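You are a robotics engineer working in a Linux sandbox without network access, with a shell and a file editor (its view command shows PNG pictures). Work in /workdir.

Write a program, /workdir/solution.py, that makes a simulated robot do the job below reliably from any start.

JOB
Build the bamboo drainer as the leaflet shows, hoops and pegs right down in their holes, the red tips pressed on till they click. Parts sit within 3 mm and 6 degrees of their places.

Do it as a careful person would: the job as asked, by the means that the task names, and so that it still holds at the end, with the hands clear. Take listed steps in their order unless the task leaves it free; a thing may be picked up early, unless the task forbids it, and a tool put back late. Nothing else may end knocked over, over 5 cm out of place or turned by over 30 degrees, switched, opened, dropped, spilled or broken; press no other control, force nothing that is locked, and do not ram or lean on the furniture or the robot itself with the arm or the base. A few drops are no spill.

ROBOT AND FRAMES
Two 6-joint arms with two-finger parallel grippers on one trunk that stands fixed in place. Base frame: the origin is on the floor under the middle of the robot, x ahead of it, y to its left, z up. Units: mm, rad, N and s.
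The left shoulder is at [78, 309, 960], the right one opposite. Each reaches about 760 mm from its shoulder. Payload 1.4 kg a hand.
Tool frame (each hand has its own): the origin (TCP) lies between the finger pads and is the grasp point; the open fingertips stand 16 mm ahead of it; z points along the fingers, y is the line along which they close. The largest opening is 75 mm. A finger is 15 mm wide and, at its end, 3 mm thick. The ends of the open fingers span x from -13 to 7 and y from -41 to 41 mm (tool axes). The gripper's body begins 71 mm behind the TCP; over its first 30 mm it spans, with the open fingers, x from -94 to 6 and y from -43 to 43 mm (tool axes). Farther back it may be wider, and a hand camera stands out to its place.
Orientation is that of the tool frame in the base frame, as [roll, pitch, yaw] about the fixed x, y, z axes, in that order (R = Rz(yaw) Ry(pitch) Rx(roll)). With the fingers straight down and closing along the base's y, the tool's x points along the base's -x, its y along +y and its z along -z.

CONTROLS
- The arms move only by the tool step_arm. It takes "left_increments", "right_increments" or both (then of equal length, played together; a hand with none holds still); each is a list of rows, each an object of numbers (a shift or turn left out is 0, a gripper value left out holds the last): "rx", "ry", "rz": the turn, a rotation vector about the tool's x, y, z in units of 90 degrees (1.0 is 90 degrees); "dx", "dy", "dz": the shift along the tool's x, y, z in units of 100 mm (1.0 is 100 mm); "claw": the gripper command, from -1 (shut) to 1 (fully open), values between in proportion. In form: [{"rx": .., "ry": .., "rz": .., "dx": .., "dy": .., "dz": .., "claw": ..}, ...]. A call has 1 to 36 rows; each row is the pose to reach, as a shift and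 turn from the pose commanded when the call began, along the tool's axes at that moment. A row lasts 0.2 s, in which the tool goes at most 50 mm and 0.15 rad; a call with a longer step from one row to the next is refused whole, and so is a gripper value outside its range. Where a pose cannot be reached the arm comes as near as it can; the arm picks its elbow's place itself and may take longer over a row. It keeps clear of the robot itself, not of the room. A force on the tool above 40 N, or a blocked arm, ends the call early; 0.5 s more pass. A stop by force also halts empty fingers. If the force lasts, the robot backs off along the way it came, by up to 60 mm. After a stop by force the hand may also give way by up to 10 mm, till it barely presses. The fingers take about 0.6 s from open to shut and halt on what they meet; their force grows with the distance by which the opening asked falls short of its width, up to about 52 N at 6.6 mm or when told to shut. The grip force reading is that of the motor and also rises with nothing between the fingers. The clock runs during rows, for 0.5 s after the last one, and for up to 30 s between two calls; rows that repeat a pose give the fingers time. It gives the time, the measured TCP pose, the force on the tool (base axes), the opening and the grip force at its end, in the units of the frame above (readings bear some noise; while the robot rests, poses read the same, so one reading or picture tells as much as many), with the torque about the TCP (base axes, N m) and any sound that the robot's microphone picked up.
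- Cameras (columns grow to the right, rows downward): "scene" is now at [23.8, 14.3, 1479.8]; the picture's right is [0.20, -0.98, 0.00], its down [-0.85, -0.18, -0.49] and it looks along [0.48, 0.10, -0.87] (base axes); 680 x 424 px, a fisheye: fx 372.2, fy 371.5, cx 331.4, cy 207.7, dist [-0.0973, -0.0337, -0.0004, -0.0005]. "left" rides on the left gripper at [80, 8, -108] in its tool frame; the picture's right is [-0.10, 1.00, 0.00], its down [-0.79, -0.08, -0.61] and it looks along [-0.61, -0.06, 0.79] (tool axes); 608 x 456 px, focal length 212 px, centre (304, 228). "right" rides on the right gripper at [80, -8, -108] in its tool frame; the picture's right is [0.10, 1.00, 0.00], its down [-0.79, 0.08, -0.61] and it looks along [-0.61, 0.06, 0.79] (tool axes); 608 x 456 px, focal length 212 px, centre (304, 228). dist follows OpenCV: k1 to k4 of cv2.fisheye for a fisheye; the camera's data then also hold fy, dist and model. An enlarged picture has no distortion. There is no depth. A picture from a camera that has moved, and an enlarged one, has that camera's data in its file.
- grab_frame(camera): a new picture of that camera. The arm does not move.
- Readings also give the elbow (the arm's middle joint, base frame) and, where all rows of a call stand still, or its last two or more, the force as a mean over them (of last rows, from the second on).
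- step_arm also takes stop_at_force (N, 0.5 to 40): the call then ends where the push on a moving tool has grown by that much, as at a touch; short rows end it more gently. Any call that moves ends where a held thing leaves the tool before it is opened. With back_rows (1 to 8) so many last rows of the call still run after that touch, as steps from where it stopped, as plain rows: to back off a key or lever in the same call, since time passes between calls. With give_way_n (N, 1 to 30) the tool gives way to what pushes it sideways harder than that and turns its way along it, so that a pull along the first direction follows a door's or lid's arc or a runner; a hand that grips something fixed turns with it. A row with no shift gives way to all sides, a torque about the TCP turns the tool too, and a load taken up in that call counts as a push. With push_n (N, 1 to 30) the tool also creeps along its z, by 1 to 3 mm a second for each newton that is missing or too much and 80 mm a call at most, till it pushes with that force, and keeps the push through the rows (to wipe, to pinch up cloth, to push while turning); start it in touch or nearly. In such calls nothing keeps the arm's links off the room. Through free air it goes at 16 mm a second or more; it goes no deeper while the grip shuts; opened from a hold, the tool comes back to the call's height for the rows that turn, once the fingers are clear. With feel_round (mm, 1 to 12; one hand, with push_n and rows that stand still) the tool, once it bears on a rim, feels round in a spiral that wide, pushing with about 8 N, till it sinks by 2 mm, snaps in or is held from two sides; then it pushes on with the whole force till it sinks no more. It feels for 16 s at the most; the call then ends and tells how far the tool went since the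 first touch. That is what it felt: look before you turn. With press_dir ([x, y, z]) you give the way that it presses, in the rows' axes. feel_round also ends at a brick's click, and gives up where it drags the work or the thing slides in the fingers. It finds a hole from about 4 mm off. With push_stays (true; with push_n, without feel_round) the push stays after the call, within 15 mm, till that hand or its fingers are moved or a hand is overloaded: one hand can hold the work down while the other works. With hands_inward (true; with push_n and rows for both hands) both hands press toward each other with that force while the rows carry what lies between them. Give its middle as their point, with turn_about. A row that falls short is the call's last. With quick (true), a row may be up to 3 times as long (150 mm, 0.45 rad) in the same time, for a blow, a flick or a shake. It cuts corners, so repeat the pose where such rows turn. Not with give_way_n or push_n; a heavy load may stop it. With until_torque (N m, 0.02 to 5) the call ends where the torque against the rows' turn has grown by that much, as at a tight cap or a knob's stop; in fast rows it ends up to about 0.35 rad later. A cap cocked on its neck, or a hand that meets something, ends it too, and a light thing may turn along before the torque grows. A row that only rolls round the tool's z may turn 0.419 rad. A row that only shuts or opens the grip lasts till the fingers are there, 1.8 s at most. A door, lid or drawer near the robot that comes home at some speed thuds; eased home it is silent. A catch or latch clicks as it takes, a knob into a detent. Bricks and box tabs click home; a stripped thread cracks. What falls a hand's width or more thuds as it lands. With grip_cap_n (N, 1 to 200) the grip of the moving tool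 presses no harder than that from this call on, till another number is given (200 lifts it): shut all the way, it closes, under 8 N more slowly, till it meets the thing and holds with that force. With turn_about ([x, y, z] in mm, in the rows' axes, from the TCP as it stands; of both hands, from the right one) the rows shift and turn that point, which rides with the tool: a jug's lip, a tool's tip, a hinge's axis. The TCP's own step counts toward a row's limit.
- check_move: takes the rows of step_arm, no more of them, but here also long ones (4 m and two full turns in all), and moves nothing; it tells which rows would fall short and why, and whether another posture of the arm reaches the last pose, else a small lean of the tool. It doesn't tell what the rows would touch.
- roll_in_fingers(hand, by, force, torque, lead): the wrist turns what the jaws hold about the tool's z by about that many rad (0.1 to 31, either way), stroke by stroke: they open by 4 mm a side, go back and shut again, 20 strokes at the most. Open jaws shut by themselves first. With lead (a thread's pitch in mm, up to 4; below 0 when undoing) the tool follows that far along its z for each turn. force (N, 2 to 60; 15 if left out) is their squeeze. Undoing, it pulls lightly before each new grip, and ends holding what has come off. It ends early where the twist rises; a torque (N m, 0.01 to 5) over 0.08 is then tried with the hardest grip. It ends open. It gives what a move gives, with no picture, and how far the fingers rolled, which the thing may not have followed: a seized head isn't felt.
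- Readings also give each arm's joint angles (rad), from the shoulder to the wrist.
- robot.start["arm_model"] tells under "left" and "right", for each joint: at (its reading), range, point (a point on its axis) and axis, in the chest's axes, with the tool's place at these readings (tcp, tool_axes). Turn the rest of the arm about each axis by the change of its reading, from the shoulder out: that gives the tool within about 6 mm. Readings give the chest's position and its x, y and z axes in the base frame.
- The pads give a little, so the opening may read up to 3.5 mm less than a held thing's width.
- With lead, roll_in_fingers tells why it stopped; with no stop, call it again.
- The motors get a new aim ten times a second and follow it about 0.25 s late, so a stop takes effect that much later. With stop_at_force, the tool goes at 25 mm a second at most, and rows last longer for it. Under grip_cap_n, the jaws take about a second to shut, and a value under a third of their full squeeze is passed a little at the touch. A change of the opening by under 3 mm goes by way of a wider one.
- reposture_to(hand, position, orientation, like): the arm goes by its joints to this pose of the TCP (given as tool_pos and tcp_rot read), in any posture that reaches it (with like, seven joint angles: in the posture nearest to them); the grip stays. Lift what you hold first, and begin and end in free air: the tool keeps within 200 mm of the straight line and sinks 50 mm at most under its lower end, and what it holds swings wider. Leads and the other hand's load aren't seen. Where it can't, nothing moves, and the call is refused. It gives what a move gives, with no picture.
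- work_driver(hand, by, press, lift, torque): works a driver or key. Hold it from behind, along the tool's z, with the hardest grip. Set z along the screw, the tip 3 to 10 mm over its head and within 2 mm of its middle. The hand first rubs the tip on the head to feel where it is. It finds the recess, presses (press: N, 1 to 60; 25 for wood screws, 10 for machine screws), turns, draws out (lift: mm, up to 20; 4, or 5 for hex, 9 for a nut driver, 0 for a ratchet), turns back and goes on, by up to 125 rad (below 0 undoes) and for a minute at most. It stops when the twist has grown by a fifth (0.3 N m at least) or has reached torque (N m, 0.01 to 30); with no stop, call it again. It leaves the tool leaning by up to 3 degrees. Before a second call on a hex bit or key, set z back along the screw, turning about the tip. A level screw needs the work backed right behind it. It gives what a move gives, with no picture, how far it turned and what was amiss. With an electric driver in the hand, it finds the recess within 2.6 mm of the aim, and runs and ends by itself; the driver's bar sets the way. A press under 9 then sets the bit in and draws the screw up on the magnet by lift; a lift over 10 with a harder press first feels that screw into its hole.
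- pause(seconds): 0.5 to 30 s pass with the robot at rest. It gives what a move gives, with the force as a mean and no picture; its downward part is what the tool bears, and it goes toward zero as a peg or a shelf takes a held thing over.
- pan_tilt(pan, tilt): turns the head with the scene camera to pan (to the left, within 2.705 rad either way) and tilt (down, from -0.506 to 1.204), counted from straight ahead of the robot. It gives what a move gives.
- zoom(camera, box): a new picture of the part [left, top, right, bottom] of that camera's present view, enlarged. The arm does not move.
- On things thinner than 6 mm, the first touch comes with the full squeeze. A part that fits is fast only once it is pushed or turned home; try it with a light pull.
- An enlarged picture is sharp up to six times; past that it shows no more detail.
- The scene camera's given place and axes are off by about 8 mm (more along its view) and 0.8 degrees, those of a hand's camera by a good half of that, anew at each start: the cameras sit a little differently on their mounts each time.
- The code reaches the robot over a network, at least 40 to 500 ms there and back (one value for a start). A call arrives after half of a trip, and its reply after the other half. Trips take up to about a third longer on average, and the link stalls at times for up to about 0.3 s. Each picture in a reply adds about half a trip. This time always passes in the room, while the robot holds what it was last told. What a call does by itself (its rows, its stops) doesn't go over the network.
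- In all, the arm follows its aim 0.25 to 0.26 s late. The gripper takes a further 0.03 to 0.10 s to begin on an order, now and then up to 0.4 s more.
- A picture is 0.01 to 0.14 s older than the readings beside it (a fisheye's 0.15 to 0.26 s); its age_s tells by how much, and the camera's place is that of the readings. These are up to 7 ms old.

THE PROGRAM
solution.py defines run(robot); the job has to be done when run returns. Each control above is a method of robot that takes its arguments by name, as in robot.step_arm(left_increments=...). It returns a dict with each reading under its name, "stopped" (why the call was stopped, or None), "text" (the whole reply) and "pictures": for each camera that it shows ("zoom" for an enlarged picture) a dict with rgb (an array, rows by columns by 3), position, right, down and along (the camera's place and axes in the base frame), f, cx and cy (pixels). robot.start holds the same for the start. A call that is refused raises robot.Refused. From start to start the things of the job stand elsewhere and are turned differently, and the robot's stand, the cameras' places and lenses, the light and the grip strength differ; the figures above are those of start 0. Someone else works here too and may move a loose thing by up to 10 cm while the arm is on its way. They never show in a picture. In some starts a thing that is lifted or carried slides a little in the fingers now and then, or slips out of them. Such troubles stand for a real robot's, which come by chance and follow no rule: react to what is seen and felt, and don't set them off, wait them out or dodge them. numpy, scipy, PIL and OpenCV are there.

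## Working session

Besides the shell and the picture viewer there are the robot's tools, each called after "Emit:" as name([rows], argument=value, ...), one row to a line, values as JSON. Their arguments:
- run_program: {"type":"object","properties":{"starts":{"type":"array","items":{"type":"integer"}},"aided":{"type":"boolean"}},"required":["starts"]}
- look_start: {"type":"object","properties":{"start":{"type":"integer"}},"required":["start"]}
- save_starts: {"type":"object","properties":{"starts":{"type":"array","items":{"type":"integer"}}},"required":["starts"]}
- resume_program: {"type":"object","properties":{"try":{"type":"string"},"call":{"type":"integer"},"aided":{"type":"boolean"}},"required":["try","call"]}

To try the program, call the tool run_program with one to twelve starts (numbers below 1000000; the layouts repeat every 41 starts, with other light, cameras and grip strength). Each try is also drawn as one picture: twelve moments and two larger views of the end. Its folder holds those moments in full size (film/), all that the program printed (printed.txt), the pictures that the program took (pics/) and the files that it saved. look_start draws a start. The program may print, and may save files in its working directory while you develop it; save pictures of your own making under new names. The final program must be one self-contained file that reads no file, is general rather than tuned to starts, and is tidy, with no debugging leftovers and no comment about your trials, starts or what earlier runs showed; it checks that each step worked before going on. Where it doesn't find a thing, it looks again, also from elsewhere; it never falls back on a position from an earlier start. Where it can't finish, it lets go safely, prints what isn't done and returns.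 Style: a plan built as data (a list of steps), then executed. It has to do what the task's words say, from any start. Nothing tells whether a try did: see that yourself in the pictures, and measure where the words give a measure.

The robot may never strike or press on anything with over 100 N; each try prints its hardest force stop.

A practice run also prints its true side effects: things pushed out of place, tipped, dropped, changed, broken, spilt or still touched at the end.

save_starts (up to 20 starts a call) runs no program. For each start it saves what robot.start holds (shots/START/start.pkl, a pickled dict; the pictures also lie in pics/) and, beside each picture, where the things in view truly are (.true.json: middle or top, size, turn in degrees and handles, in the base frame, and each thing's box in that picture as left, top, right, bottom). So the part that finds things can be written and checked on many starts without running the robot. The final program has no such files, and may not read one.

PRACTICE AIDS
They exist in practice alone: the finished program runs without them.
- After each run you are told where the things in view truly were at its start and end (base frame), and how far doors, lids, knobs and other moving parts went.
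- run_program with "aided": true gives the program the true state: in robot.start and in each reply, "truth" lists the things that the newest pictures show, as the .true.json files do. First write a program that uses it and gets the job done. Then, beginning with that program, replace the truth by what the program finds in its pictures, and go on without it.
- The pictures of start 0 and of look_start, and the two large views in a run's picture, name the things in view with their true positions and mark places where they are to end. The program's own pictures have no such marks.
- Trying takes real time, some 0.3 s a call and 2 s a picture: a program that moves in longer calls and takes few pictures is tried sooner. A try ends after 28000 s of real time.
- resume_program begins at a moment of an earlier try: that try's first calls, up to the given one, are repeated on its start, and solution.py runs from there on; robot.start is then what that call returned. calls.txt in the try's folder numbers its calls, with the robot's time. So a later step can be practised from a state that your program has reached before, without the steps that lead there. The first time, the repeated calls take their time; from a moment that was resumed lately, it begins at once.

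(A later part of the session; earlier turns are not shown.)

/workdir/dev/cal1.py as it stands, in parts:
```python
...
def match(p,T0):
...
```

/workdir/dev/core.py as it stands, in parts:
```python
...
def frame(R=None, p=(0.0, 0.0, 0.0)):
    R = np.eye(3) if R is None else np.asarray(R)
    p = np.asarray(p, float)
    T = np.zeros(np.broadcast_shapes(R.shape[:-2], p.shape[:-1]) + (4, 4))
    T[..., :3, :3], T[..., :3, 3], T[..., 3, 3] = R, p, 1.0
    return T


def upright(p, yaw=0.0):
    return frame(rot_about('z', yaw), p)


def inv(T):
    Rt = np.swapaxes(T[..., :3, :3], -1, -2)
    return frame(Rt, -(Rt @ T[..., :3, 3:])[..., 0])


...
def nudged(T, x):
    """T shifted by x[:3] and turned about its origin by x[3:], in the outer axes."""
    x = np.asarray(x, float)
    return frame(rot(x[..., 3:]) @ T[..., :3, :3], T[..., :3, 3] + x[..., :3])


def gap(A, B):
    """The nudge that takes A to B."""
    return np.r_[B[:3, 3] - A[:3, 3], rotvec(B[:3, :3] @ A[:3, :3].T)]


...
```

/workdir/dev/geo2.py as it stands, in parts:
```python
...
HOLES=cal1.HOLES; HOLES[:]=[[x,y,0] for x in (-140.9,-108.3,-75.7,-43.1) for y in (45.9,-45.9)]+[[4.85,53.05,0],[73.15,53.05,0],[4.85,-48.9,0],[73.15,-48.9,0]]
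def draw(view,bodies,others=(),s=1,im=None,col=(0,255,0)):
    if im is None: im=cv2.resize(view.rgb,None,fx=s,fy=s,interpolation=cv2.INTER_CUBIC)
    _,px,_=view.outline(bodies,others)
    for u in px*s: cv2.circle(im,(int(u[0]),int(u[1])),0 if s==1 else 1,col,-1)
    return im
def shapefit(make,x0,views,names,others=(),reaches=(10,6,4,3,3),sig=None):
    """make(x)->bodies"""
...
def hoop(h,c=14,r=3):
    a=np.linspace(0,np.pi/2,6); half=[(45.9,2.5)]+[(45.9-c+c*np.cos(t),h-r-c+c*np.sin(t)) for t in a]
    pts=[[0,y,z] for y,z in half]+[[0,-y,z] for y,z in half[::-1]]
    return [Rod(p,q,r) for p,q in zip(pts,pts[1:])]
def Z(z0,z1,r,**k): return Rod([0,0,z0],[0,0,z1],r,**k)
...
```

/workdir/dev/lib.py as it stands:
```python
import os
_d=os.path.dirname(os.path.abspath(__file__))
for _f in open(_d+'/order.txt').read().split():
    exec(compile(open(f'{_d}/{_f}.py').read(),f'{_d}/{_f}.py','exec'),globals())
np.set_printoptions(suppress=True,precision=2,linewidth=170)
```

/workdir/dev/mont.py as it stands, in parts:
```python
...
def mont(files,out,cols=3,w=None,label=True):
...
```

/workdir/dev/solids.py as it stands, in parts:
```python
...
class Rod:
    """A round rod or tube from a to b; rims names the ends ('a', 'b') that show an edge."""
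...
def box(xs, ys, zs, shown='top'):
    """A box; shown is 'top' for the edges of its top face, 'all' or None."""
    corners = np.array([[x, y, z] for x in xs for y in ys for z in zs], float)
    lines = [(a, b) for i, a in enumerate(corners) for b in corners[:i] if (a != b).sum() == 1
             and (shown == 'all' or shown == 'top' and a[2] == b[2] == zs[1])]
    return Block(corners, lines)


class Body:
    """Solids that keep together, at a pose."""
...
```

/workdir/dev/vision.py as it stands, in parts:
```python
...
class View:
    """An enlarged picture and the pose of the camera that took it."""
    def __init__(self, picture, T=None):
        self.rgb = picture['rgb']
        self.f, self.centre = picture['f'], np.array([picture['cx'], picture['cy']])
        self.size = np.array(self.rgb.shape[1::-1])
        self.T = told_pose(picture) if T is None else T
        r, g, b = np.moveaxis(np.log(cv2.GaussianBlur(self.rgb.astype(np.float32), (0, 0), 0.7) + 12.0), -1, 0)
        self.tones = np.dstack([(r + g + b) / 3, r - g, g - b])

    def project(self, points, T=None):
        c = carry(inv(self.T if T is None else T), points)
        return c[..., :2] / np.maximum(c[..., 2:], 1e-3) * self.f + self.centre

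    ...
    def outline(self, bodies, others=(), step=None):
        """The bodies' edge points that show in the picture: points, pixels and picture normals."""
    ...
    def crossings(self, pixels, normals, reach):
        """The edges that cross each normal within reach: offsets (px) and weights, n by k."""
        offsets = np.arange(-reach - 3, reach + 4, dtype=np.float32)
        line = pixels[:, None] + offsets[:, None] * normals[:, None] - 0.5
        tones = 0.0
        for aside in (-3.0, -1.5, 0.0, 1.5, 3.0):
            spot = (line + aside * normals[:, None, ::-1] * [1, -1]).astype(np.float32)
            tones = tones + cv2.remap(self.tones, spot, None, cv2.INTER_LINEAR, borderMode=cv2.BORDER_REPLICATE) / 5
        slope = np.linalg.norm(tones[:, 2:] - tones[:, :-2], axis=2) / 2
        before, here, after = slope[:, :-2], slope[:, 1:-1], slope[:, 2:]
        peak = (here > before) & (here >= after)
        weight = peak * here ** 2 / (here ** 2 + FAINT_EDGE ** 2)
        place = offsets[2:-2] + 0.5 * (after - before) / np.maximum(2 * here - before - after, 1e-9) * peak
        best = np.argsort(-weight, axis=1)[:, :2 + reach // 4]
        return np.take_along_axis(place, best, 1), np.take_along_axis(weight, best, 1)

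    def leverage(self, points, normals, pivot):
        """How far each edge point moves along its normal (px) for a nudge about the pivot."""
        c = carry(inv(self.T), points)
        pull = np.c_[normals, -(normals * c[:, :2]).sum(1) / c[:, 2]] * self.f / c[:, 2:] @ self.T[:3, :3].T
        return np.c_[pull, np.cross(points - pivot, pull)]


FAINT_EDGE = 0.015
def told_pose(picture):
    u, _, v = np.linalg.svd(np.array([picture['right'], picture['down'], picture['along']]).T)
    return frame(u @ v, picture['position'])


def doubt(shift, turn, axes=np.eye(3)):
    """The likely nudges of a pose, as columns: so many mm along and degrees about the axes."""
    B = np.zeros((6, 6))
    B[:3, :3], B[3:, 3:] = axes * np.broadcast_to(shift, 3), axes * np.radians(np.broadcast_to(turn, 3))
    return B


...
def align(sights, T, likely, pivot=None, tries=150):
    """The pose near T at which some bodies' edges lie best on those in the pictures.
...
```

```bash
cd /workdir && cat dev/geo2.py dev/cal1.py dev/cal4.py dev/mini.py dev/dry.py
```

```text
import sys; sys.path.insert(0,'dev')
from lib import *; from logs import *; from mont import mont
import cal1
HOLES=cal1.HOLES; HOLES[:]=[[x,y,0] for x in (-140.9,-108.3,-75.7,-43.1) for y in (45.9,-45.9)]+[[4.85,53.05,0],[73.15,53.05,0],[4.85,-48.9,0],[73.15,-48.9,0]]
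def draw(view,bodies,others=(),s=1,im=None,col=(0,255,0)):
    if im is None: im=cv2.resize(view.rgb,None,fx=s,fy=s,interpolation=cv2.INTER_CUBIC)
    _,px,_=view.outline(bodies,others)
    for u in px*s: cv2.circle(im,(int(u[0]),int(u[1])),0 if s==1 else 1,col,-1)
    return im
def shapefit(make,x0,views,names,others=(),reaches=(10,6,4,3,3),sig=None):
    """make(x)->bodies"""
    x=np.array(x0,float); x00=x.copy()
    for reach in reaches:
        Js=[];O=[];W=[]
        for v in views:
            eye=v.T[:3,3]; B=make(x); step=4*np.linalg.norm(B[0].T[:3,3]-eye)/v.f
            P,px,n=v.outline(B,others,step=step)
            if not len(P): continue
            from scipy.spatial import cKDTree
            J=[]
            for k in range(len(x)):
                y=x.copy(); y[k]+=0.02; Q,t=map(np.vstack,zip(*[b.edges(eye,step) for b in make(y)])); _,i=cKDTree(Q).query(P)
                Qi=Q[i]+t[i]*((P-Q[i])*t[i]).sum(1)[:,None]; J.append(np.clip(((v.project(Qi)-px)*n).sum(1)/0.02,-30,30))
            o,w=v.crossings(px,n,reach); m=w*np.exp(-.5*(o/(reach/2.))**2); c=m.argmax(1); r=np.arange(len(c))
            Js.append(np.array(J).T); O.append(o[r,c]); W.append(m[r,c])
        J=np.vstack(Js);O=np.concatenate(O);W=np.concatenate(W); H=(J.T*W)@J+np.eye(len(x))*.3
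        x=x+np.linalg.solve(H,(W*O)@J-.3*(x-x00))
    print({k:round(float(a),2) for k,a in zip(names.split(),x)},'rms',np.sqrt((W*O**2).sum()/W.sum()).round(2),'sup',W.mean().round(2))
    return x
def hoop(h,c=14,r=3):
    a=np.linspace(0,np.pi/2,6); half=[(45.9,2.5)]+[(45.9-c+c*np.cos(t),h-r-c+c*np.sin(t)) for t in a]
    pts=[[0,y,z] for y,z in half]+[[0,-y,z] for y,z in half[::-1]]
    return [Rod(p,q,r) for p,q in zip(pts,pts[1:])]
def Z(z0,z1,r,**k): return Rod([0,0,z0],[0,0,z1],r,**k)
if __name__=='__main__':
    obs=pickle.load(open('dev/obs1.pkl','rb')); LG={s:Log(f'runs/006_start{s}') for s in (0,2,14)}
    V=[]
    for o in obs:
        if len(o['k'])<9: continue
        s=least_squares(lambda x:(cal1.proj(o['p'],nudged(o['T'],x),HOLES[o['k']])-o['uv']).ravel(),np.zeros(6),method='lm')
        if s.fun.std()<.12: V.append((o['s'],o['cam'],View(LG[o['s']].pic(o['n']),nudged(o['T'],s.x))))
    print(len(V)); I=np.eye(4)
    vs=[v for s,c,v in V if c!='scene'][::2]
    board=Body([box((-165,165),(-85,85),(-22,0))],I)
    shapefit(lambda x:[Body([Z(0,x[2],x[3],bore=x[4],rims='ab')],frame(None,[x[0],x[1],0]))],[123.5,0,15,33.5,30],vs,'x y h ro ri',[board])
    shapefit(lambda x:[Body([box(x[:2],x[2:4],(-x[4],0),'all')],I)],[-165,165,-85,85,22],vs,'x0 x1 y0 y1 t')
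    shapefit(lambda x:[Body([Rod(h-[0,0,.01],h,x[int(k>=8)],rims='b') for k,h in enumerate(HOLES)],I)],[3.3,5.2],vs,'r1 r2')
    L=Log('runs/007_start0'); Tb=upright([499,-68,762],np.radians(95.3)); p=L.pic(1); C=Tb@cal1.match(p,inv(Tb)@told_pose(p))[0]
    S=[View(L.pic(n),C) for n in (2,3,4,5)]
    H0=[View(LG[0].pic(o['n']),Tb@o['T']) for o in obs if o['s']==0 and len(o['k'])>=9 and o['cam']!='scene']
    P1=Body([box((-95,95),(-130,130),(0,20))],upright([565,249,740],np.radians(-85))); P2=Body([box((-75,75),(-130,130),(0,20))],upright([502,-381,740],np.radians(-99)))
    out=[]
    def go(make,x0,names,pack,view):
        x=shapefit(make,x0,S+H0,names,[pack]); return make(x)
    B=[]
    for c,h in (([511,178],116),([507,222],81),([504,266],116)):
        B+=go(lambda x:[Body(hoop(x[3],x[4],x[5]),upright([x[0],x[1],743],np.radians(x[2])))],c+[-85,h,14,3],'x y yaw h c r',P1,0)
    B+=go(lambda x:[Body([Z(0,x[2],x[3],bore=x[4],rims='ab')],upright([x[0],x[1],760]))],[636,300,90,29,26.5],'x y h ro ri',P1,1)
    B+=go(lambda x:[Body([box((-x[3],x[3]),(-x[4],x[4]),(0,x[5]),'all'),box((-x[4],x[4]),(-x[3],x[3]),(0,x[5]),'all'),Z(x[5],x[6],x[7],rims='ab')],upright([x[0],x[1],760],np.radians(x[2])))],[674,231,85,25,1.2,80,110,6.5],'x y yaw w t hb h r',P1,1)
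    for c,h in (([527,-349],93),([517,-418],93),([591,-359],133)):
        B+=go(lambda x:[Body([Z(16,x[2],x[3],rims='ab'),Z(x[2],x[4]-2,x[5]),Z(x[4]-2,x[4],x[5],radius_b=x[6],rims='b')],upright([x[0],x[1],744]))],c+[h-8,7,h,4,2.8],'x y hs r h rn rt',P2,2)
    for c in ([463,-339],[452,-408],[405,-299]):
        B+=go(lambda x:[Body([Z(0,x[2],x[3],rims='a'),Z(x[2],x[4],x[3],radius_b=x[5],rims='b')],upright([x[0],x[1],760]))],c+[15,9,19.5,7.3],'x y hs r h rt',P2,3)
    mont([draw(v,B+[P1,P2]) for v in S[:3]],'pics/m.png',3)
import sys; sys.path.insert(0,'dev')
from core import *; from logs import *
from scipy.optimize import least_squares
from scipy import ndimage as ndi
np.set_printoptions(suppress=True,precision=2,linewidth=170)
HOLES=np.array([[x,y,0] for x in (-140,-108,-76,-44) for y in (46,-46)]+[[4,53,0],[72,53,0],[4,-48.5,0],[72,-48.5,0]],float)
RAD=np.array([3.4]*8+[5.3]*4)
def camT(p): 
    U,_,V=np.linalg.svd(np.array([p['right'],p['down'],p['along']]).T); return frame(U@V,p['position'])
def proj(p,T,X,fs=1):
    c=carry(inv(T),X); return c[...,:2]/c[...,2:]*p['f']*fs+[p['cx'],p['cy']]
def plane(p,T,uv):
    d=np.c_[(uv-[p['cx'],p['cy']])/p['f'],np.ones(len(uv))]@T[:3,:3].T
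    return T[:3,3]-d*T[2,3]/d[:,2:]
def blobs(p):
    im=p['rgb'].astype(np.float32); g=im[:,:,0]
    bg=cv2.morphologyEx(g,cv2.MORPH_CLOSE,np.ones((51,51),np.uint8))
    m=(g<0.55*bg).astype(np.uint8)
    n,l,st,ce=cv2.connectedComponentsWithStats(m); out=[]
    H,W=g.shape
    for i in range(1,n):
        x,y,w,h,a=st[i]
        if a<8 or w>60 or h>60 or x<5 or y<5 or x+w>W-5 or y+h>H-5: continue
        sl=np.s_[y-5:y+h+5,x-5:x+w+5]; mm=l[sl]==i
        d=ndi.distance_transform_edt(~mm); ring=(d>2.5)&(d<=5)
        col=np.median(im[sl][ring],0)
        if col[0]<1.25*col[2] or col[1]<0.55*col[0] or g[sl][ring].std()>0.08*col[0]: continue
        lo=np.percentile(g[sl][mm],40)
        wt=np.clip((col[0]-g[sl])/(col[0]-lo)*1.5-.25,0,1)*(d<=2.5)
        ys,xs=np.nonzero(wt); w_=wt[ys,xs]
        out.append((np.c_[xs+x-4.5,ys+y-4.5],w_))
    return out
def centres(p,T,B):
    C=[];Rr=[]
    for uv,w in B:
        X=plane(p,T,uv); z=carry(inv(T),X)[:,2]; dA=np.abs(z**3/p['f']**2/T[2,3])
        C.append((X*(w*dA)[:,None]).sum(0)/(w*dA).sum()); Rr.append(np.sqrt((w*dA).sum()/np.pi))
    return np.array(C),np.array(Rr)
def match(p,T0):
    B=blobs(p)
    if len(B)<5: return None
    C,Rr=centres(p,T0,B); ok=(np.abs(C[:,0])<260)&(np.abs(C[:,1])<150)&(Rr>2)&(Rr<8)
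    B=[b for b,o in zip(B,ok) if o]; C=C[ok];Rr=Rr[ok]
    if len(B)<5: return None
    uv=proj(p,T0,C); best=None
    for i in range(len(C)):
        for j in range(12):
            if np.linalg.norm(C[i]-HOLES[j])>60 or abs(np.log(Rr[i]/RAD[j]))>.3: continue
            # turn camera so that they agree
            a=unit(C[i]-T0[:3,3]);b=unit(HOLES[j]-T0[:3,3]); T=nudged(T0,np.r_[0,0,0,np.cross(a,b)])
            for tol in (13,8,4,2):
                X=plane(p,T,uv); D=np.linalg.norm(X[:,None]-HOLES,axis=2); k=D.argmin(1); o=(D.min(1)<tol)&(np.abs(np.log(Rr/RAD[k]))<.35)
                if o.sum()<4: break
                s=least_squares(lambda x:np.r_[(proj(p,nudged(T0,x),HOLES[k[o]])-uv[o]).ravel(),x[:3]/20,x[3:]/.1],gap(T0,T),method='lm'); T=nudged(T0,s.x)
            else:
                sc=o.sum()-0.1*s.cost
                if best is None or sc>best[0]: best=(sc,T,k[o],o)
    if best is None or best[3].sum()<6: return None
    sc,T,k,o=best; C,Rr=centres(p,T,[b for b,x in zip(B,o) if x])
    return T,k,proj(p,T,C),Rr
if __name__=='__main__':
    TR={0:upright([499,-68,762],np.radians(95.3)),2:upright([431,0,762],np.radians(-174)),14:upright([561,-20,762],np.radians(97))}
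    obs=[]
    for s,Tb in TR.items():
        L=Log(f'runs/006_start{s}')
        for n,(i,c,_) in L.meta.items():
            cam=L.log[i][1]['camera']
            if n in (0,1,3,4): continue
            p=L.pic(n); T0=inv(Tb)@camT(p); m=match(p,T0)
            if m is None: continue
            p.pop('rgb'); obs.append(dict(s=s,n=n,i=i,cam=cam,p=p,T0=T0,T=m[0],k=m[1],uv=m[2],r=m[3],reply=L.log[i][2],Tb=Tb,note=[x for x in L.notes if x[0]==i-1]))
    print(len(obs)); pickle.dump(obs,open('dev/obs1.pkl','wb'))
from cal3 import *
def grav(ch,q):
    F=ch.links(q); masses=[(1,[0,0,132],1.2),(2,[130,0,50],1.0),(3,[30,0,-50],.45),(4,[0,0,-25],.35),(5,[0,0,-80],.6)]
    tau=np.zeros(6)
    for j,a in enumerate('zyyyxz'):
        ax=F[j][:3,'xyz'.index(a)]*(1 if j<5 else -1)
        for l,c,m in masses:
            if l>=j: tau[j]+=ax@np.cross(carry(F[l],c)-F[j][:3,3],[0,0,-9.81e-3*m])
    return tau
for o in obs: o['g']=grav(CH[o['cam']],o['q']); o['W']=np.linalg.cholesky(np.linalg.inv(o['cov']+np.diag([.2,.2,.2,.0008,.0008,.0008])**2)).T; o['sg']=np.clip((o['qc']-o['q'])/np.radians([.3,.8,.6,.6,.5,.4]),-1,1)
d=np.radians(1)
for mode in ('off','off+g','off+g+b','off+g+b+root','off+g+b+root+gain'):
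  print('==',mode)
  for s in (0,2,14):
    O=[o for o in obs if o['s']==s]
    def pred(x,o):
        y=x[4:].reshape(2,-1)[int(o['cam']=='right')]
        q=o['q']+y[:6]*d*2
        if 'g' in mode.split('+'): q=q+y[12:18]*d*.3*o['g']
        if 'b' in mode.split('+'): q=q-y[18:24]*d*.15*o['sg']
        if 'gain' in mode: q=q+y[30:36]*.01*o['q']
        T=CH[o['cam']].forward(q)
        if 'root' in mode:
            r=frame(None,CH[o['cam']].root); T=nudged(r,y[24:30]*[2,2,2,.005,.005,.005])@inv(r)@T
        return inv(nudged(o['Tb'],[x[0]*.4,x[1]*.4,x[2]*.4,0,0,x[3]*.3*d]))@T@nudged(o['mount'],y[6:12]*[3,3,3,.5*d,.5*d,.5*d])
    S=least_squares(lambda x:np.r_[np.concatenate([o['W']@gap(o['T'],pred(x,o)) for o in O]),x],np.zeros(4+72),method='lm')
    E=np.array([gap(o['T']@inv(o['mount']),pred(S.x,o)@inv(o['mount'])) for o in O])
    print(s,len(O),'cost',round(S.cost),'rms',E[:,:3].std(0),np.degrees(E[:,3:].std(0)))
    if mode=='off+g+b':
        for y in S.x[4:].reshape(2,-1): print('   off',y[:6]*2,'mount',y[6:12]*[3,3,3,.5,.5,.5],'g',y[12:18]*.3,'b',y[18:24]*.15)

def read_pose(r, h):
    return frame(Rotation.from_euler('xyz', r[h + '_tcp_rot']).as_matrix(), r[h + '_tool_pos'])
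class MArm:
    def __init__(s, robot, h):
        s.robot, s.h = robot, h; s.chain = Chain(robot.start['arm_model'][h], np.array([0,0,960.]))
        s.r = robot.start; s.cmd = read_pose(s.r, h)
    def play(s, poses, claw=None, **kw):
        for k in range(0, len(poses), 36):
            rows = []
            for T in poses[k:k+36]:
                D = inv(s.cmd) @ T
                row = dict(zip(('dx','dy','dz','rx','ry','rz'), map(float, np.r_[D[:3,3]/100, rotvec(D[:3,:3])/(np.pi/2)])))
                if claw is not None: row['claw'] = claw
                rows.append(row)
            s.r = s.robot.step_arm(**{s.h + '_increments': rows}, **kw); s.cmd = T
            if s.r['stopped']:
                print('STOP', s.r['stopped']); s.cmd = read_pose(s.r, s.h); break
        return s.r
    def line(s, B, step=35., hold=0, **kw):
        x = gap(s.cmd, B); n = int(max(1, np.ceil(np.linalg.norm(x[:3])/step), np.ceil(np.linalg.norm(x[3:])/0.12)))
        return s.play([nudged(s.cmd, x*t) for t in list(np.arange(1,n+1)/n)+[1]*hold], **kw)
    def joint(s, q, **kw):
        q0 = s.chain.inverse(s.cmd)
        for n in range(1, 200):
            P = s.chain.forward(q0 + np.linspace(0,1,n+1)[:,None]*(q-q0))
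            G = np.array([gap(a,b) for a,b in zip(P,P[1:])])
            if np.linalg.norm(G[:,:3],axis=1).max()<40 and np.linalg.norm(G[:,3:],axis=1).max()<0.13: break
        return s.play(list(P[1:]), **kw)
    def pose(s): return read_pose(s.r, s.h)
import sys, pickle, runpy, os, numpy as np
from scipy.spatial.transform import Rotation as R
class Dry:
    class Refused(Exception): pass
    def __init__(s,n):
        s.start=pickle.load(open(f'/workdir/shots/{n}/start.pkl','rb')); s.r=dict(s.start); s.r['pictures']={}
    def step_arm(s,**kw):
        s.r=dict(s.r)
        for h in ('left','right'):
            rows=kw.get(h+'_increments')
            if rows:
                assert len(rows)<=36; row=rows[-1]; Q=R.from_euler('xyz',s.r[h+'_tcp_rot'])
                s.r[h+'_tool_pos']=list(s.r[h+'_tool_pos']+Q.apply([row.get(k,0)*100 for k in ('dx','dy','dz')]))
                s.r[h+'_tcp_rot']=list((Q*R.from_rotvec([row.get(k,0)*np.pi/2 for k in ('rx','ry','rz')])).as_euler('xyz'))
        return s.r
    def pan_tilt(s,**kw): return s.r
    pause=pan_tilt
    def grab_frame(s,camera): return {'pictures':{camera:dict(s.start['pictures'][camera])}}
    def zoom(s,camera,box):
        W,H=(680,424) if camera=='scene' else (608,456)
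        if box[0]<0 or box[1]<0 or box[2]>W or box[3]>H: print('BOX',camera,box)
        return {'pictures':{'zoom':dict(s.start['pictures'][camera])}}
os.chdir('/tmp'); runpy.run_path('/workdir/solution.py')['run'](Dry(int(sys.argv[1])))
```

```bash
cd /workdir && sed -i 's/^from core import \*; from logs import \*/from lib import *; from logs import */' dev/cal1.py && time python3 dev/geo2.py
```

```text
124Traceback (most recent call last):
  File "/workdir/dev/geo2.py", line 45, in <module>
    shapefit(lambda x:[Body([Z(0,x[2],x[3],bore=x[4],rims='ab')],frame(None,[x[0],x[1],0]))],[123.5,0,15,33.5,30],vs,'x y h ro ri',[board])
    ~~~~~~~~^^^^^^^^^^^^^^^^^^^^^^^^^^^^^^^^^^^^^^^^^^^^^^^^^^^^^^^^^^^^^^^^^^^^^^^^^^^^^^^^^^^^^^^^^^^^^^^^^^^^^^^^^^^^^^^^^^^^^^^^^^^^^^^
  File "/workdir/dev/geo2.py", line 17, in shapefit
    P,px,n=v.outline(B,others,step=step)
           ~~~~~~~~~^^^^^^^^^^^^^^^^^^^^
  File "/workdir/dev/vision.py", line 34, in outline
    points, tangents = map(np.vstack, zip(*[body.edges(eye, step) for body in bodies]))
                                            ~~~~~~~~~~^^^^^^^^^^^
  File "/workdir/dev/solids.py", line 122, in edges
    p, t = solid.edges(carry(inv(T), eye), step)
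           ~~~~~~~~~~~^^^^^^^^^^^^^^^^^^^^^^^^^^
  File "/workdir/dev/solids.py", line 66, in edges
    for r in [self.radii[end == 'b']] + [self.bore] * (self.bore > 0):
                                        ~~~~~~~~~~~~^~~~~~~~~~~~~~~~~
TypeError: can't multiply sequence by non-int of type 'numpy.bool'

real	0m3.180s
user	0m2.330s
sys	0m0.682s
```

```bash
cd /workdir && python3 - <<'E'
s=open('dev/solids.py').read()
s=s.replace("for r in [self.radii[end == 'b']] + [self.bore] * (self.bore > 0):","for r in filter(None, (self.radii[end == 'b'], self.bore)):")
open('dev/solids.py','w').write(s)
E
time python3 dev/geo2.py
```

```text
124
{'x': 124.67, 'y': 1.18, 'h': 11.0, 'ro': 32.52, 'ri': 31.03} rms 1.05 sup 0.7
{'x0': -166.8, 'x1': 166.63, 'y0': -85.46, 'y1': 85.72, 't': 21.98} rms 0.69 sup 0.82
{'r1': 2.39, 'r2': 4.42} rms 0.37 sup 0.96
{'x': 509.42, 'y': 177.44, 'yaw': -85.27, 'h': 117.18, 'c': 15.37, 'r': 1.98} rms 1.09 sup 0.44
{'x': 506.21, 'y': 221.42, 'yaw': -85.22, 'h': 81.51, 'c': 14.02, 'r': 2.48} rms 0.97 sup 0.51
{'x': 502.45, 'y': 265.62, 'yaw': -85.19, 'h': 116.56, 'c': 13.7, 'r': 2.64} rms 0.83 sup 0.52
{'x': 635.63, 'y': 301.33, 'h': 91.42, 'ro': 28.42, 'ri': 25.92} rms 1.22 sup 0.36
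{'x': 674.5, 'y': 231.76, 'yaw': 83.89, 'w': 23.9, 't': 0.78, 'hb': 79.85, 'h': 109.2, 'r': 7.32} rms 1.08 sup 0.4
{'x': 525.12, 'y': -350.03, 'hs': 85.24, 'r': 6.63, 'h': 92.28, 'rn': 4.03, 'rt': 0.2} rms 0.8 sup 0.7
{'x': 514.27, 'y': -419.57, 'hs': 84.79, 'r': 6.28, 'h': 92.0, 'rn': 2.34, 'rt': 1.43} rms 0.87 sup 0.67
{'x': 590.59, 'y': -361.89, 'hs': 122.77, 'r': 6.13, 'h': 130.9, 'rn': 4.12, 'rt': 0.61} rms 0.89 sup 0.54
{'x': 459.8, 'y': -338.53, 'hs': 13.89, 'r': 8.63, 'h': 19.1, 'rt': 4.08} rms 1.07 sup 0.66
{'x': 449.46, 'y': -408.04, 'hs': 13.04, 'r': 8.79, 'h': 18.53, 'rt': 4.0} rms 1.05 sup 0.67
{'x': 401.89, 'y': -298.73, 'hs': 13.95, 'r': 8.8, 'h': 16.17, 'rt': 6.76} rms 0.84 sup 0.77
real	0m19.864s
user	0m19.374s
sys	0m0.550s
```

View /workdir/pics/m.png

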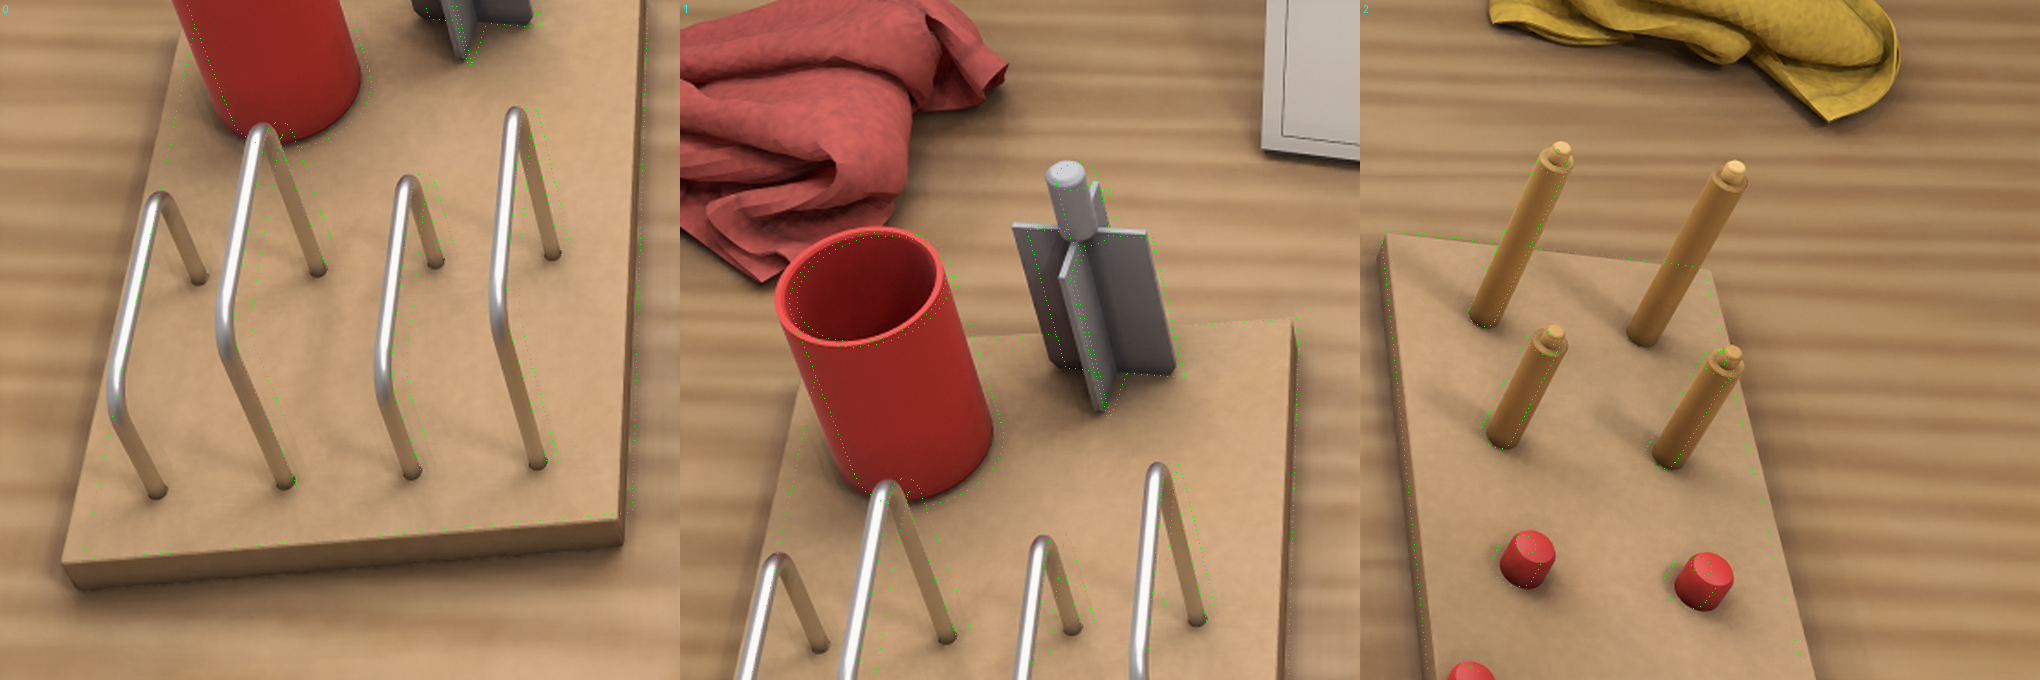

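```bash
cd /workdir && ls shots/0 shots/0/pics; python3 - <<'E'
import json,glob
f=glob.glob('shots/0/**/*scene*.true.json',recursive=True)[0]
d=json.load(open(f))
print(json.dumps(d)[:3500])
E
cat dev/geo1.py
```

```text
shots/0:
pics
start.pkl

shots/0/pics:
000_left.json
000_left.png
000_left.true.json
000_right.json
000_right.png
000_right.true.json
000_scene.json
000_scene.png
000_scene.true.json
{"time_s": 0.0, "things": [{"name": "drainer base", "centre": [499.0, -68.0, 758.0], "size": [330.0, 170.0, 37.0], "yaw": 95.0, "tilt": 0, "foot_top_z": [740.0, 777.0], "box": [326, 155, 469, 233]}, {"name": "tall plate hoop", "centre": [504.0, 266.0, 801.0], "size": [6.0, 98.0, 116.0], "yaw": -85.0, "tilt": 0, "foot_top_z": [743.0, 859.0], "box": [250, 127, 267, 182]}, {"name": "tall plate hoop", "centre": [511.0, 178.0, 801.0], "size": [6.0, 98.0, 116.0], "yaw": -85.0, "tilt": 0, "foot_top_z": [743.0, 859.0], "box": [290, 130, 302, 186]}, {"name": "low plate hoop", "centre": [500.0, 310.0, 783.0], "size": [6.0, 98.0, 81.0], "yaw": -85.0, "tilt": 0, "foot_top_z": [743.0, 824.0], "box": [235, 136, 250, 180]}, {"name": "low plate hoop", "centre": [507.0, 222.0, 783.0], "size": [6.0, 98.0, 81.0], "yaw": -85.0, "tilt": 0, "foot_top_z": [743.0, 824.0], "box": [272, 138, 284, 183]}, {"name": "cutlery cup", "centre": [636.0, 300.0, 805.0], "size": [58.0, 58.0, 90.0], "yaw": -85.0, "tilt": 0, "foot_top_z": [760.0, 850.0], "box": [248, 91, 276, 133]}, {"name": "cup divider", "centre": [674.0, 231.0, 815.0], "size": [50.0, 50.0, 110.0], "yaw": 85.0, "tilt": 0, "foot_top_z": [760.0, 870.0], "box": [281, 86, 303, 122]}, {"name": "long cup peg", "centre": [591.0, -359.0, 810.0], "size": [14.0, 14.0, 133.0], "yaw": -99.0, "tilt": 0, "foot_top_z": [744.0, 877.0], "box": [505, 153, 527,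 185]}, {"name": "long cup peg", "centre": [581.0, -428.0, 810.0], "size": [14.0, 14.0, 133.0], "yaw": -99.0, "tilt": 0, "foot_top_z": [744.0, 877.0], "box": [526, 163, 550, 192]}, {"name": "short cup peg", "centre": [527.0, -349.0, 790.0], "size": [14.0, 14.0, 93.0], "yaw": -99.0, "tilt": 0, "foot_top_z": [744.0, 837.0], "box": [504, 184, 519, 205]}, {"name": "short cup peg", "centre": [517.0, -418.0, 790.0], "size": [14.0, 14.0, 93.0], "yaw": -99.0, "tilt": 0, "foot_top_z": [744.0, 837.0], "box": [526, 193, 542, 212]}, {"name": "peg tip", "centre": [463.0, -339.0, 770.0], "size": [18.0, 18.0, 20.0], "yaw": 81.0, "tilt": 0, "foot_top_z": [760.0, 779.0], "box": [501, 218, 510, 227]}, {"name": "peg tip", "centre": [452.0, -408.0, 770.0], "size": [18.0, 18.0, 20.0], "yaw": 81.0, "tilt": 0, "foot_top_z": [760.0, 779.0], "box": [524, 226, 532, 235]}, {"name": "peg tip", "centre": [405.0, -299.0, 770.0], "size": [18.0, 18.0, 20.0], "yaw": -86.0, "tilt": 0, "foot_top_z": [760.0, 779.0], "box": [487, 236, 496, 246]}, {"name": "peg tip", "centre": [377.0, -402.0, 770.0], "size": [18.0, 18.0, 20.0], "yaw": 131.0, "tilt": 0, "foot_top_z": [760.0, 779.0], "box": [523, 253, 532, 262]}, {"name": "peg packing", "centre": [502.0, -381.0, 750.0], "size": [150.0, 260.0, 20.0], "yaw": -99.0, "tilt": 0, "foot_top_z": [740.0, 760.0], "box": [482, 165, 540, 273]}]}
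import numpy as np, cv2, json
from scipy.optimize import least_squares
from scipy.spatial.transform import Rotation as Rot
im=cv2.imread('runs/004_start0/pics/008_zoom.png')[:,:,::-1].astype(np.float32); c=json.load(open('runs/004_start0/pics/008_zoom.json'))
print(c)
R=np.array([c['right'],c['down'],c['along']]).T; P=np.array(c['position'])
def onplane(uv,z):
    d=R@np.array([(uv[0]-c['cx'])/c['f'],(uv[1]-c['cy'])/c['f'],1]); return P+d*(z-P[2])/d[2]
g=im[:,:,0]
m=(g<125).astype(np.uint8)
n,l,st,ce=cv2.connectedComponentsWithStats(m)
H=[]
for i in range(1,n):
    if 30<st[i,4]<400 and 270<ce[i,1]<480 and 150<ce[i,0]<600:
        p=onplane(ce[i]+.5,762); 
        ys,xs=np.nonzero(l==i); Q=np.array([onplane((x+.5,y+.5),762) for x,y in zip(xs,ys)])
        print(ce[i].round(1),p.round(1),'diam',4*np.sqrt(np.linalg.eigvalsh(np.cov(Q[:,:2].T))).round(2)); H.append(p)
C=np.array([onplane(u,762) for u in [(37,275),(561,231.5),(645.5,479),(41,538)]])
print(C.round(1), np.linalg.norm(C-np.roll(C,1,0),axis=1))
o=C.mean(0); ex=(C[0]+C[3]-C[1]-C[2]); ex/=np.linalg.norm(ex); ey=np.cross([0,0,1],ex)
print(o,np.degrees(np.arctan2(ex[1],ex[0])))
for p in H: print(round((p-o)@ex,1),round((p-o)@ey,1))
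```

```bash
cd /workdir && python3 - <<'E'
s=open('dev/vision.py').read()
s=s.replace("""        r, g, b = np.moveaxis(np.log(cv2.GaussianBlur(self.rgb.astype(np.float32), (0, 0), 0.7) + 12.0), -1, 0)
""","""        r, g, b = cv2.split(cv2.GaussianBlur(self.rgb.astype(np.float32), (0, 0), 0.7))
""")
s=s.replace("""        weight = peak * here ** 2 / (here ** 2 + FAINT_EDGE ** 2)
""","""        weight = peak * here ** 2 / (here ** 2 + (FAINT_EDGE * (tones[:, 2:-2, 0] + 12.0)) ** 2)
""")
open('dev/vision.py','w').write(s)
E
cat > dev/geo3.py <<'E'
from geo2 import *
obs=pickle.load(open('dev/obs1.pkl','rb')); LG={s:Log(f'runs/006_start{s}') for s in (0,2,14)}
O=[]
for o in obs:
    if len(o['k'])<10: continue
    v=View(LG[o['s']].pic(o['n']),o['T']); O.append((o,v))
O=[x for x in O if x[0]['cam']=='scene']+[x for x in O if x[0]['cam']!='scene'][::2]
print(len(O)); I=np.eye(4); Hs=HOLES.copy()
board=Body([box((-165,165),(-85,85),(-22,0))],I); ring=Body([Z(0,15,34,bore=30)],frame(None,[123.5,0,0]))
for it,reach in enumerate((8,6,4,3,3)):
    A=np.zeros((24,24)); b=np.zeros(24); keep=[]; res=[];rh=[]
    for o,v in O:
        P,px,n=v.outline([board],[ring]); of,w=v.crossings(px,n,reach); m=w*np.exp(-.5*(of/(reach/2.))**2); c=m.argmax(1); r=np.arange(len(c)); of=of[r,c]; m=m[r,c]*.05
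        piv=np.zeros(3); Je=np.c_[v.leverage(P,n,piv),np.zeros((len(P),24))]
        X=Hs[o['k']]; Jh=[];eh=[]
        for ax in (0,1):
            nn=np.tile(np.eye(2)[ax],(len(X),1)); Lv=v.leverage(X,nn,piv); G=np.zeros((len(X),24))
            for i,k in enumerate(o['k']): G[i,2*k:2*k+2]=Lv[i,:2]
            Jh.append(np.c_[Lv,G]); eh.append((o['uv']-v.project(X))[:,ax])
        eh=np.concatenate(eh); J=np.vstack([Je]+Jh); e=np.r_[of,eh]; W=np.r_[m,10/(1+(eh/(.3 if it>1 else 5))**2)]; res.append(np.sqrt((m*of**2).sum()/m.sum())); rh.append(eh.std())
        H=(J.T*W)@J; g=(W*e)@J; K=np.linalg.inv(H[:6,:6]); A+=H[6:,6:]-H[6:,:6]@K@H[:6,6:]; b+=g[6:]-H[6:,:6]@K@g[:6]; keep.append((K,H,g))
    d=np.linalg.solve(A,b); Hs[:,:2]+=d.reshape(12,2)
    for (o,v),(K,H,g) in zip(O,keep): v.T=inv(nudged(I,K@(g[:6]-H[:6,6:]@d)))@v.T
    print(np.median(res),np.median(rh))
print(Hs[:,:2].T)
vs=[v for o,v in O]
shapefit(lambda x:[Body([Z(0,x[2],x[3],bore=x[4],rims='ab')],frame(None,[x[0],x[1],0]))],[123.5,0,15,33.5,30],vs,'x y h ro ri',[board])
shapefit(lambda x:[Body([Rod(h-[0,0,.01],h,x[int(k>=8)],rims='b') for k,h in enumerate(Hs)],I)],[3.3,5.2],vs,'r1 r2')
ims=[]
for v in (vs[0],vs[len(vs)//2],vs[-1]):
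    im=draw(v,[board,Body([Z(0,15,33.5,bore=30,rims='ab')],frame(None,[123.5,0,0]))]); ims.append(im)
mont(ims,'pics/m.png',3)
E
time python3 dev/geo3.py
```

```text
54
0.91027915 0.5883134170125478
0.7083725 0.051099277568342455
0.69058204 0.05021603184127854
0.665763 0.05039925397504977
0.6649202 0.04940019916045155
[[-139.65 -139.57 -107.39 -107.27  -75.1   -74.98  -42.81  -42.67    4.61   72.3     4.8    72.52]
 [  45.26  -45.74   45.3   -45.71   45.33  -45.69   45.36  -45.67   52.5    52.56  -48.64  -48.57]]
{'x': 124.48, 'y': 1.83, 'h': 12.44, 'ro': 33.35, 'ri': 30.51} rms 0.94 sup 0.76
{'r1': 2.69, 'r2': 4.73} rms 0.27 sup 0.97
real	0m5.301s
user	0m5.099s
sys	0m0.346s
```

View /workdir/pics/m.png

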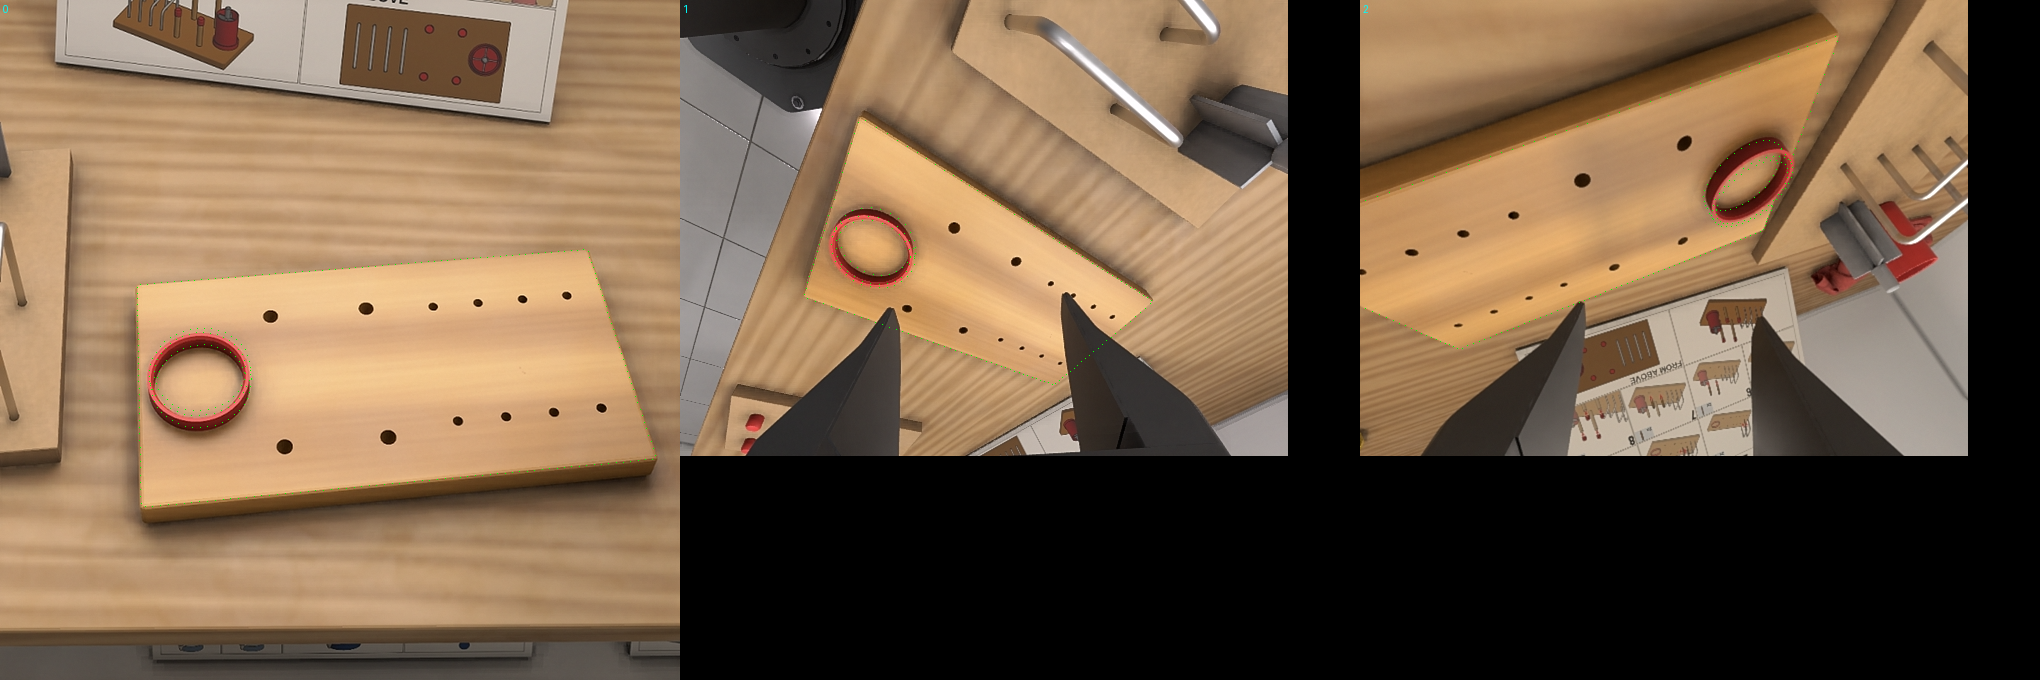

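```bash
cd /workdir && python3 - <<'E'
s=open('dev/geo2.py').read()
s=s.replace("for x in (-140.9,-108.3,-75.7,-43.1) for y in (45.9,-45.9)]+[[4.85,53.05,0],[73.15,53.05,0],[4.85,-48.9,0],[73.15,-48.9,0]]","for x in (-139.6,-107.3,-75.0,-42.7) for y in (45.5,-45.5)]+[[4.7,52.75,0],[72.4,52.75,0],[4.7,-48.4,0],[72.4,-48.4,0]]").replace('45.9','45.5')
open('dev/geo2.py','w').write(s)
E
cat > dev/geo4.py <<'E'
from geo2 import *
L=Log('runs/007_start0'); Tb=upright([499,-68,762],np.radians(95.3)); p=L.pic(1); C=Tb@cal1.match(p,inv(Tb)@told_pose(p))[0]
print(gap(told_pose(p),C)*[1,1,1,57,57,57])
S=[View(L.pic(n),C) for n in (2,3,4,5)]
P1=Body([box((-95,95),(-130,130),(0,20))],upright([565,249,740],np.radians(-85))); P2=Body([box((-75,75),(-130,130),(0,20))],upright([502,-381,740],np.radians(-99)))
def go(make,x0,names,pack):
    b=make(np.array(x0,float)); f=align([(v,b,[pack]) for v in S],b[0].T,doubt([3,3,.01],[.01,.01,.5])); d=f.T[:2,3]-b[0].T[:2,3]
    print('   shift',d,round(f.support,2),end=' '); x0=np.array(x0,float); x0[:2]+=d
    x=shapefit(make,x0,S,names,[pack],reaches=(5,4,3,3,3)); return make(x)
B=[]
for c,h in (([511,178],116),([507,222],81),([504,266],116),([500,310],81)):
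    B+=go(lambda x:[Body(hoop(h,x[3],x[4]),upright([x[0],x[1],743],np.radians(x[2])))],c+[-85,14,3],'x y yaw c r',P1)
B+=go(lambda x:[Body([Z(0,x[2],x[3],bore=x[4],rims='ab')],upright([x[0],x[1],760]))],[636,300,90,29,26.5],'x y h ro ri',P1)
B+=go(lambda x:[Body([box((-x[3],x[3]),(-x[4],x[4]),(0,x[5]),'all'),box((-x[4],x[4]),(-x[3],x[3]),(0,x[5]),'all'),Z(x[5],x[6],x[7],rims='ab')],upright([x[0],x[1],760],np.radians(x[2])))],[674,231,85,25,1.2,80,110,6.5],'x y yaw w t hb h r',P1)
for c,h in (([527,-349],93),([517,-418],93),([591,-359],133),([581,-428],133)):
    B+=go(lambda x:[Body([Z(16,x[2],x[3],rims='ab'),Z(x[2],h-2,x[4]),Z(h-2,h,x[4],radius_b=x[5],rims='b')],upright([x[0],x[1],744]))],c+[h-8,7,4,2.8],'x y hs r rn rt',P2)
for c in ([463,-339],[452,-408],[405,-299]):
    B+=go(lambda x:[Body([Z(0,x[2],x[3],rims='a'),Z(x[2],19.5,x[3],radius_b=x[4],rims='b')],upright([x[0],x[1],760]))],c+[15,9,7.3],'x y hs r rt',P2)
ims=[draw(v,B+[P1,P2],s=2) for v in S[:3]]
mont([ims[0][200:1100,380:1200],ims[1][280:1100,150:1050],ims[2][250:1250,150:850]],'pics/m.png',3,w=560)
E
time python3 dev/geo4.py
```

```text
[-9.7   4.15 -0.25 -0.91 -0.22 -1.03]
   shift [-2.59  2.04] 0.89 {'x': 508.42, 'y': 180.04, 'yaw': -85.27, 'c': 13.97, 'r': 2.94} rms 0.32 sup 0.92
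   shift [-2.18  2.15] 0.91 {'x': 504.9, 'y': 224.17, 'yaw': -85.26, 'c': 14.42, 'r': 2.96} rms 0.3 sup 0.94
   shift [-2.54  2.3 ] 0.89 {'x': 501.52, 'y': 268.33, 'yaw': -85.21, 'c': 14.51, 'r': 2.96} rms 0.31 sup 0.92
   shift [-2.25  2.35] 0.92 {'x': 497.8, 'y': 312.37, 'yaw': -85.17, 'c': 14.43, 'r': 2.98} rms 0.28 sup 0.95
   shift [-0.14  2.84] 0.72 {'x': 635.35, 'y': 302.59, 'h': 90.75, 'ro': 29.11, 'ri': 26.83} rms 0.44 sup 0.89
   shift [-0.27  2.13] 0.74 {'x': 673.69, 'y': 233.03, 'yaw': 85.32, 'w': 25.09, 't': 1.15, 'hb': 80.19, 'h': 108.66, 'r': 6.96} rms 0.6 sup 0.86
   shift [-2.72 -1.  ] 0.86 {'x': 524.28, 'y': -350.01, 'hs': 84.89, 'r': 6.89, 'rn': 4.02, 'rt': 3.02} rms 0.39 sup 0.92
   shift [-3.42 -1.47] 0.8 {'x': 513.49, 'y': -419.42, 'hs': 84.83, 'r': 6.8, 'rn': 3.9, 'rt': 3.06} rms 0.42 sup 0.91
   shift [-1.89 -1.03] 0.77 {'x': 588.94, 'y': -360.0, 'hs': 124.81, 'r': 6.75, 'rn': 3.93, 'rt': 3.18} rms 0.48 sup 0.91
   shift [-2.6  -1.58] 0.82 {'x': 578.27, 'y': -429.49, 'hs': 124.83, 'r': 6.85, 'rn': 3.98, 'rt': 3.23} rms 0.39 sup 0.93
   shift [-3.9  -0.52] 0.77 {'x': 459.01, 'y': -339.43, 'hs': 15.98, 'r': 8.79, 'rt': 7.54} rms 0.56 sup 0.92
   shift [-3.62 -0.86] 0.74 {'x': 448.33, 'y': -408.8, 'hs': 15.96, 'r': 8.8, 'rt': 7.54} rms 0.6 sup 0.91
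   shift [-3.73 -0.14] 0.79 {'x': 401.15, 'y': -299.03, 'hs': 16.13, 'r': 8.8, 'rt': 7.51} rms 0.51 sup 0.93
real	0m2.975s
user	0m3.086s
sys	0m0.071s
```

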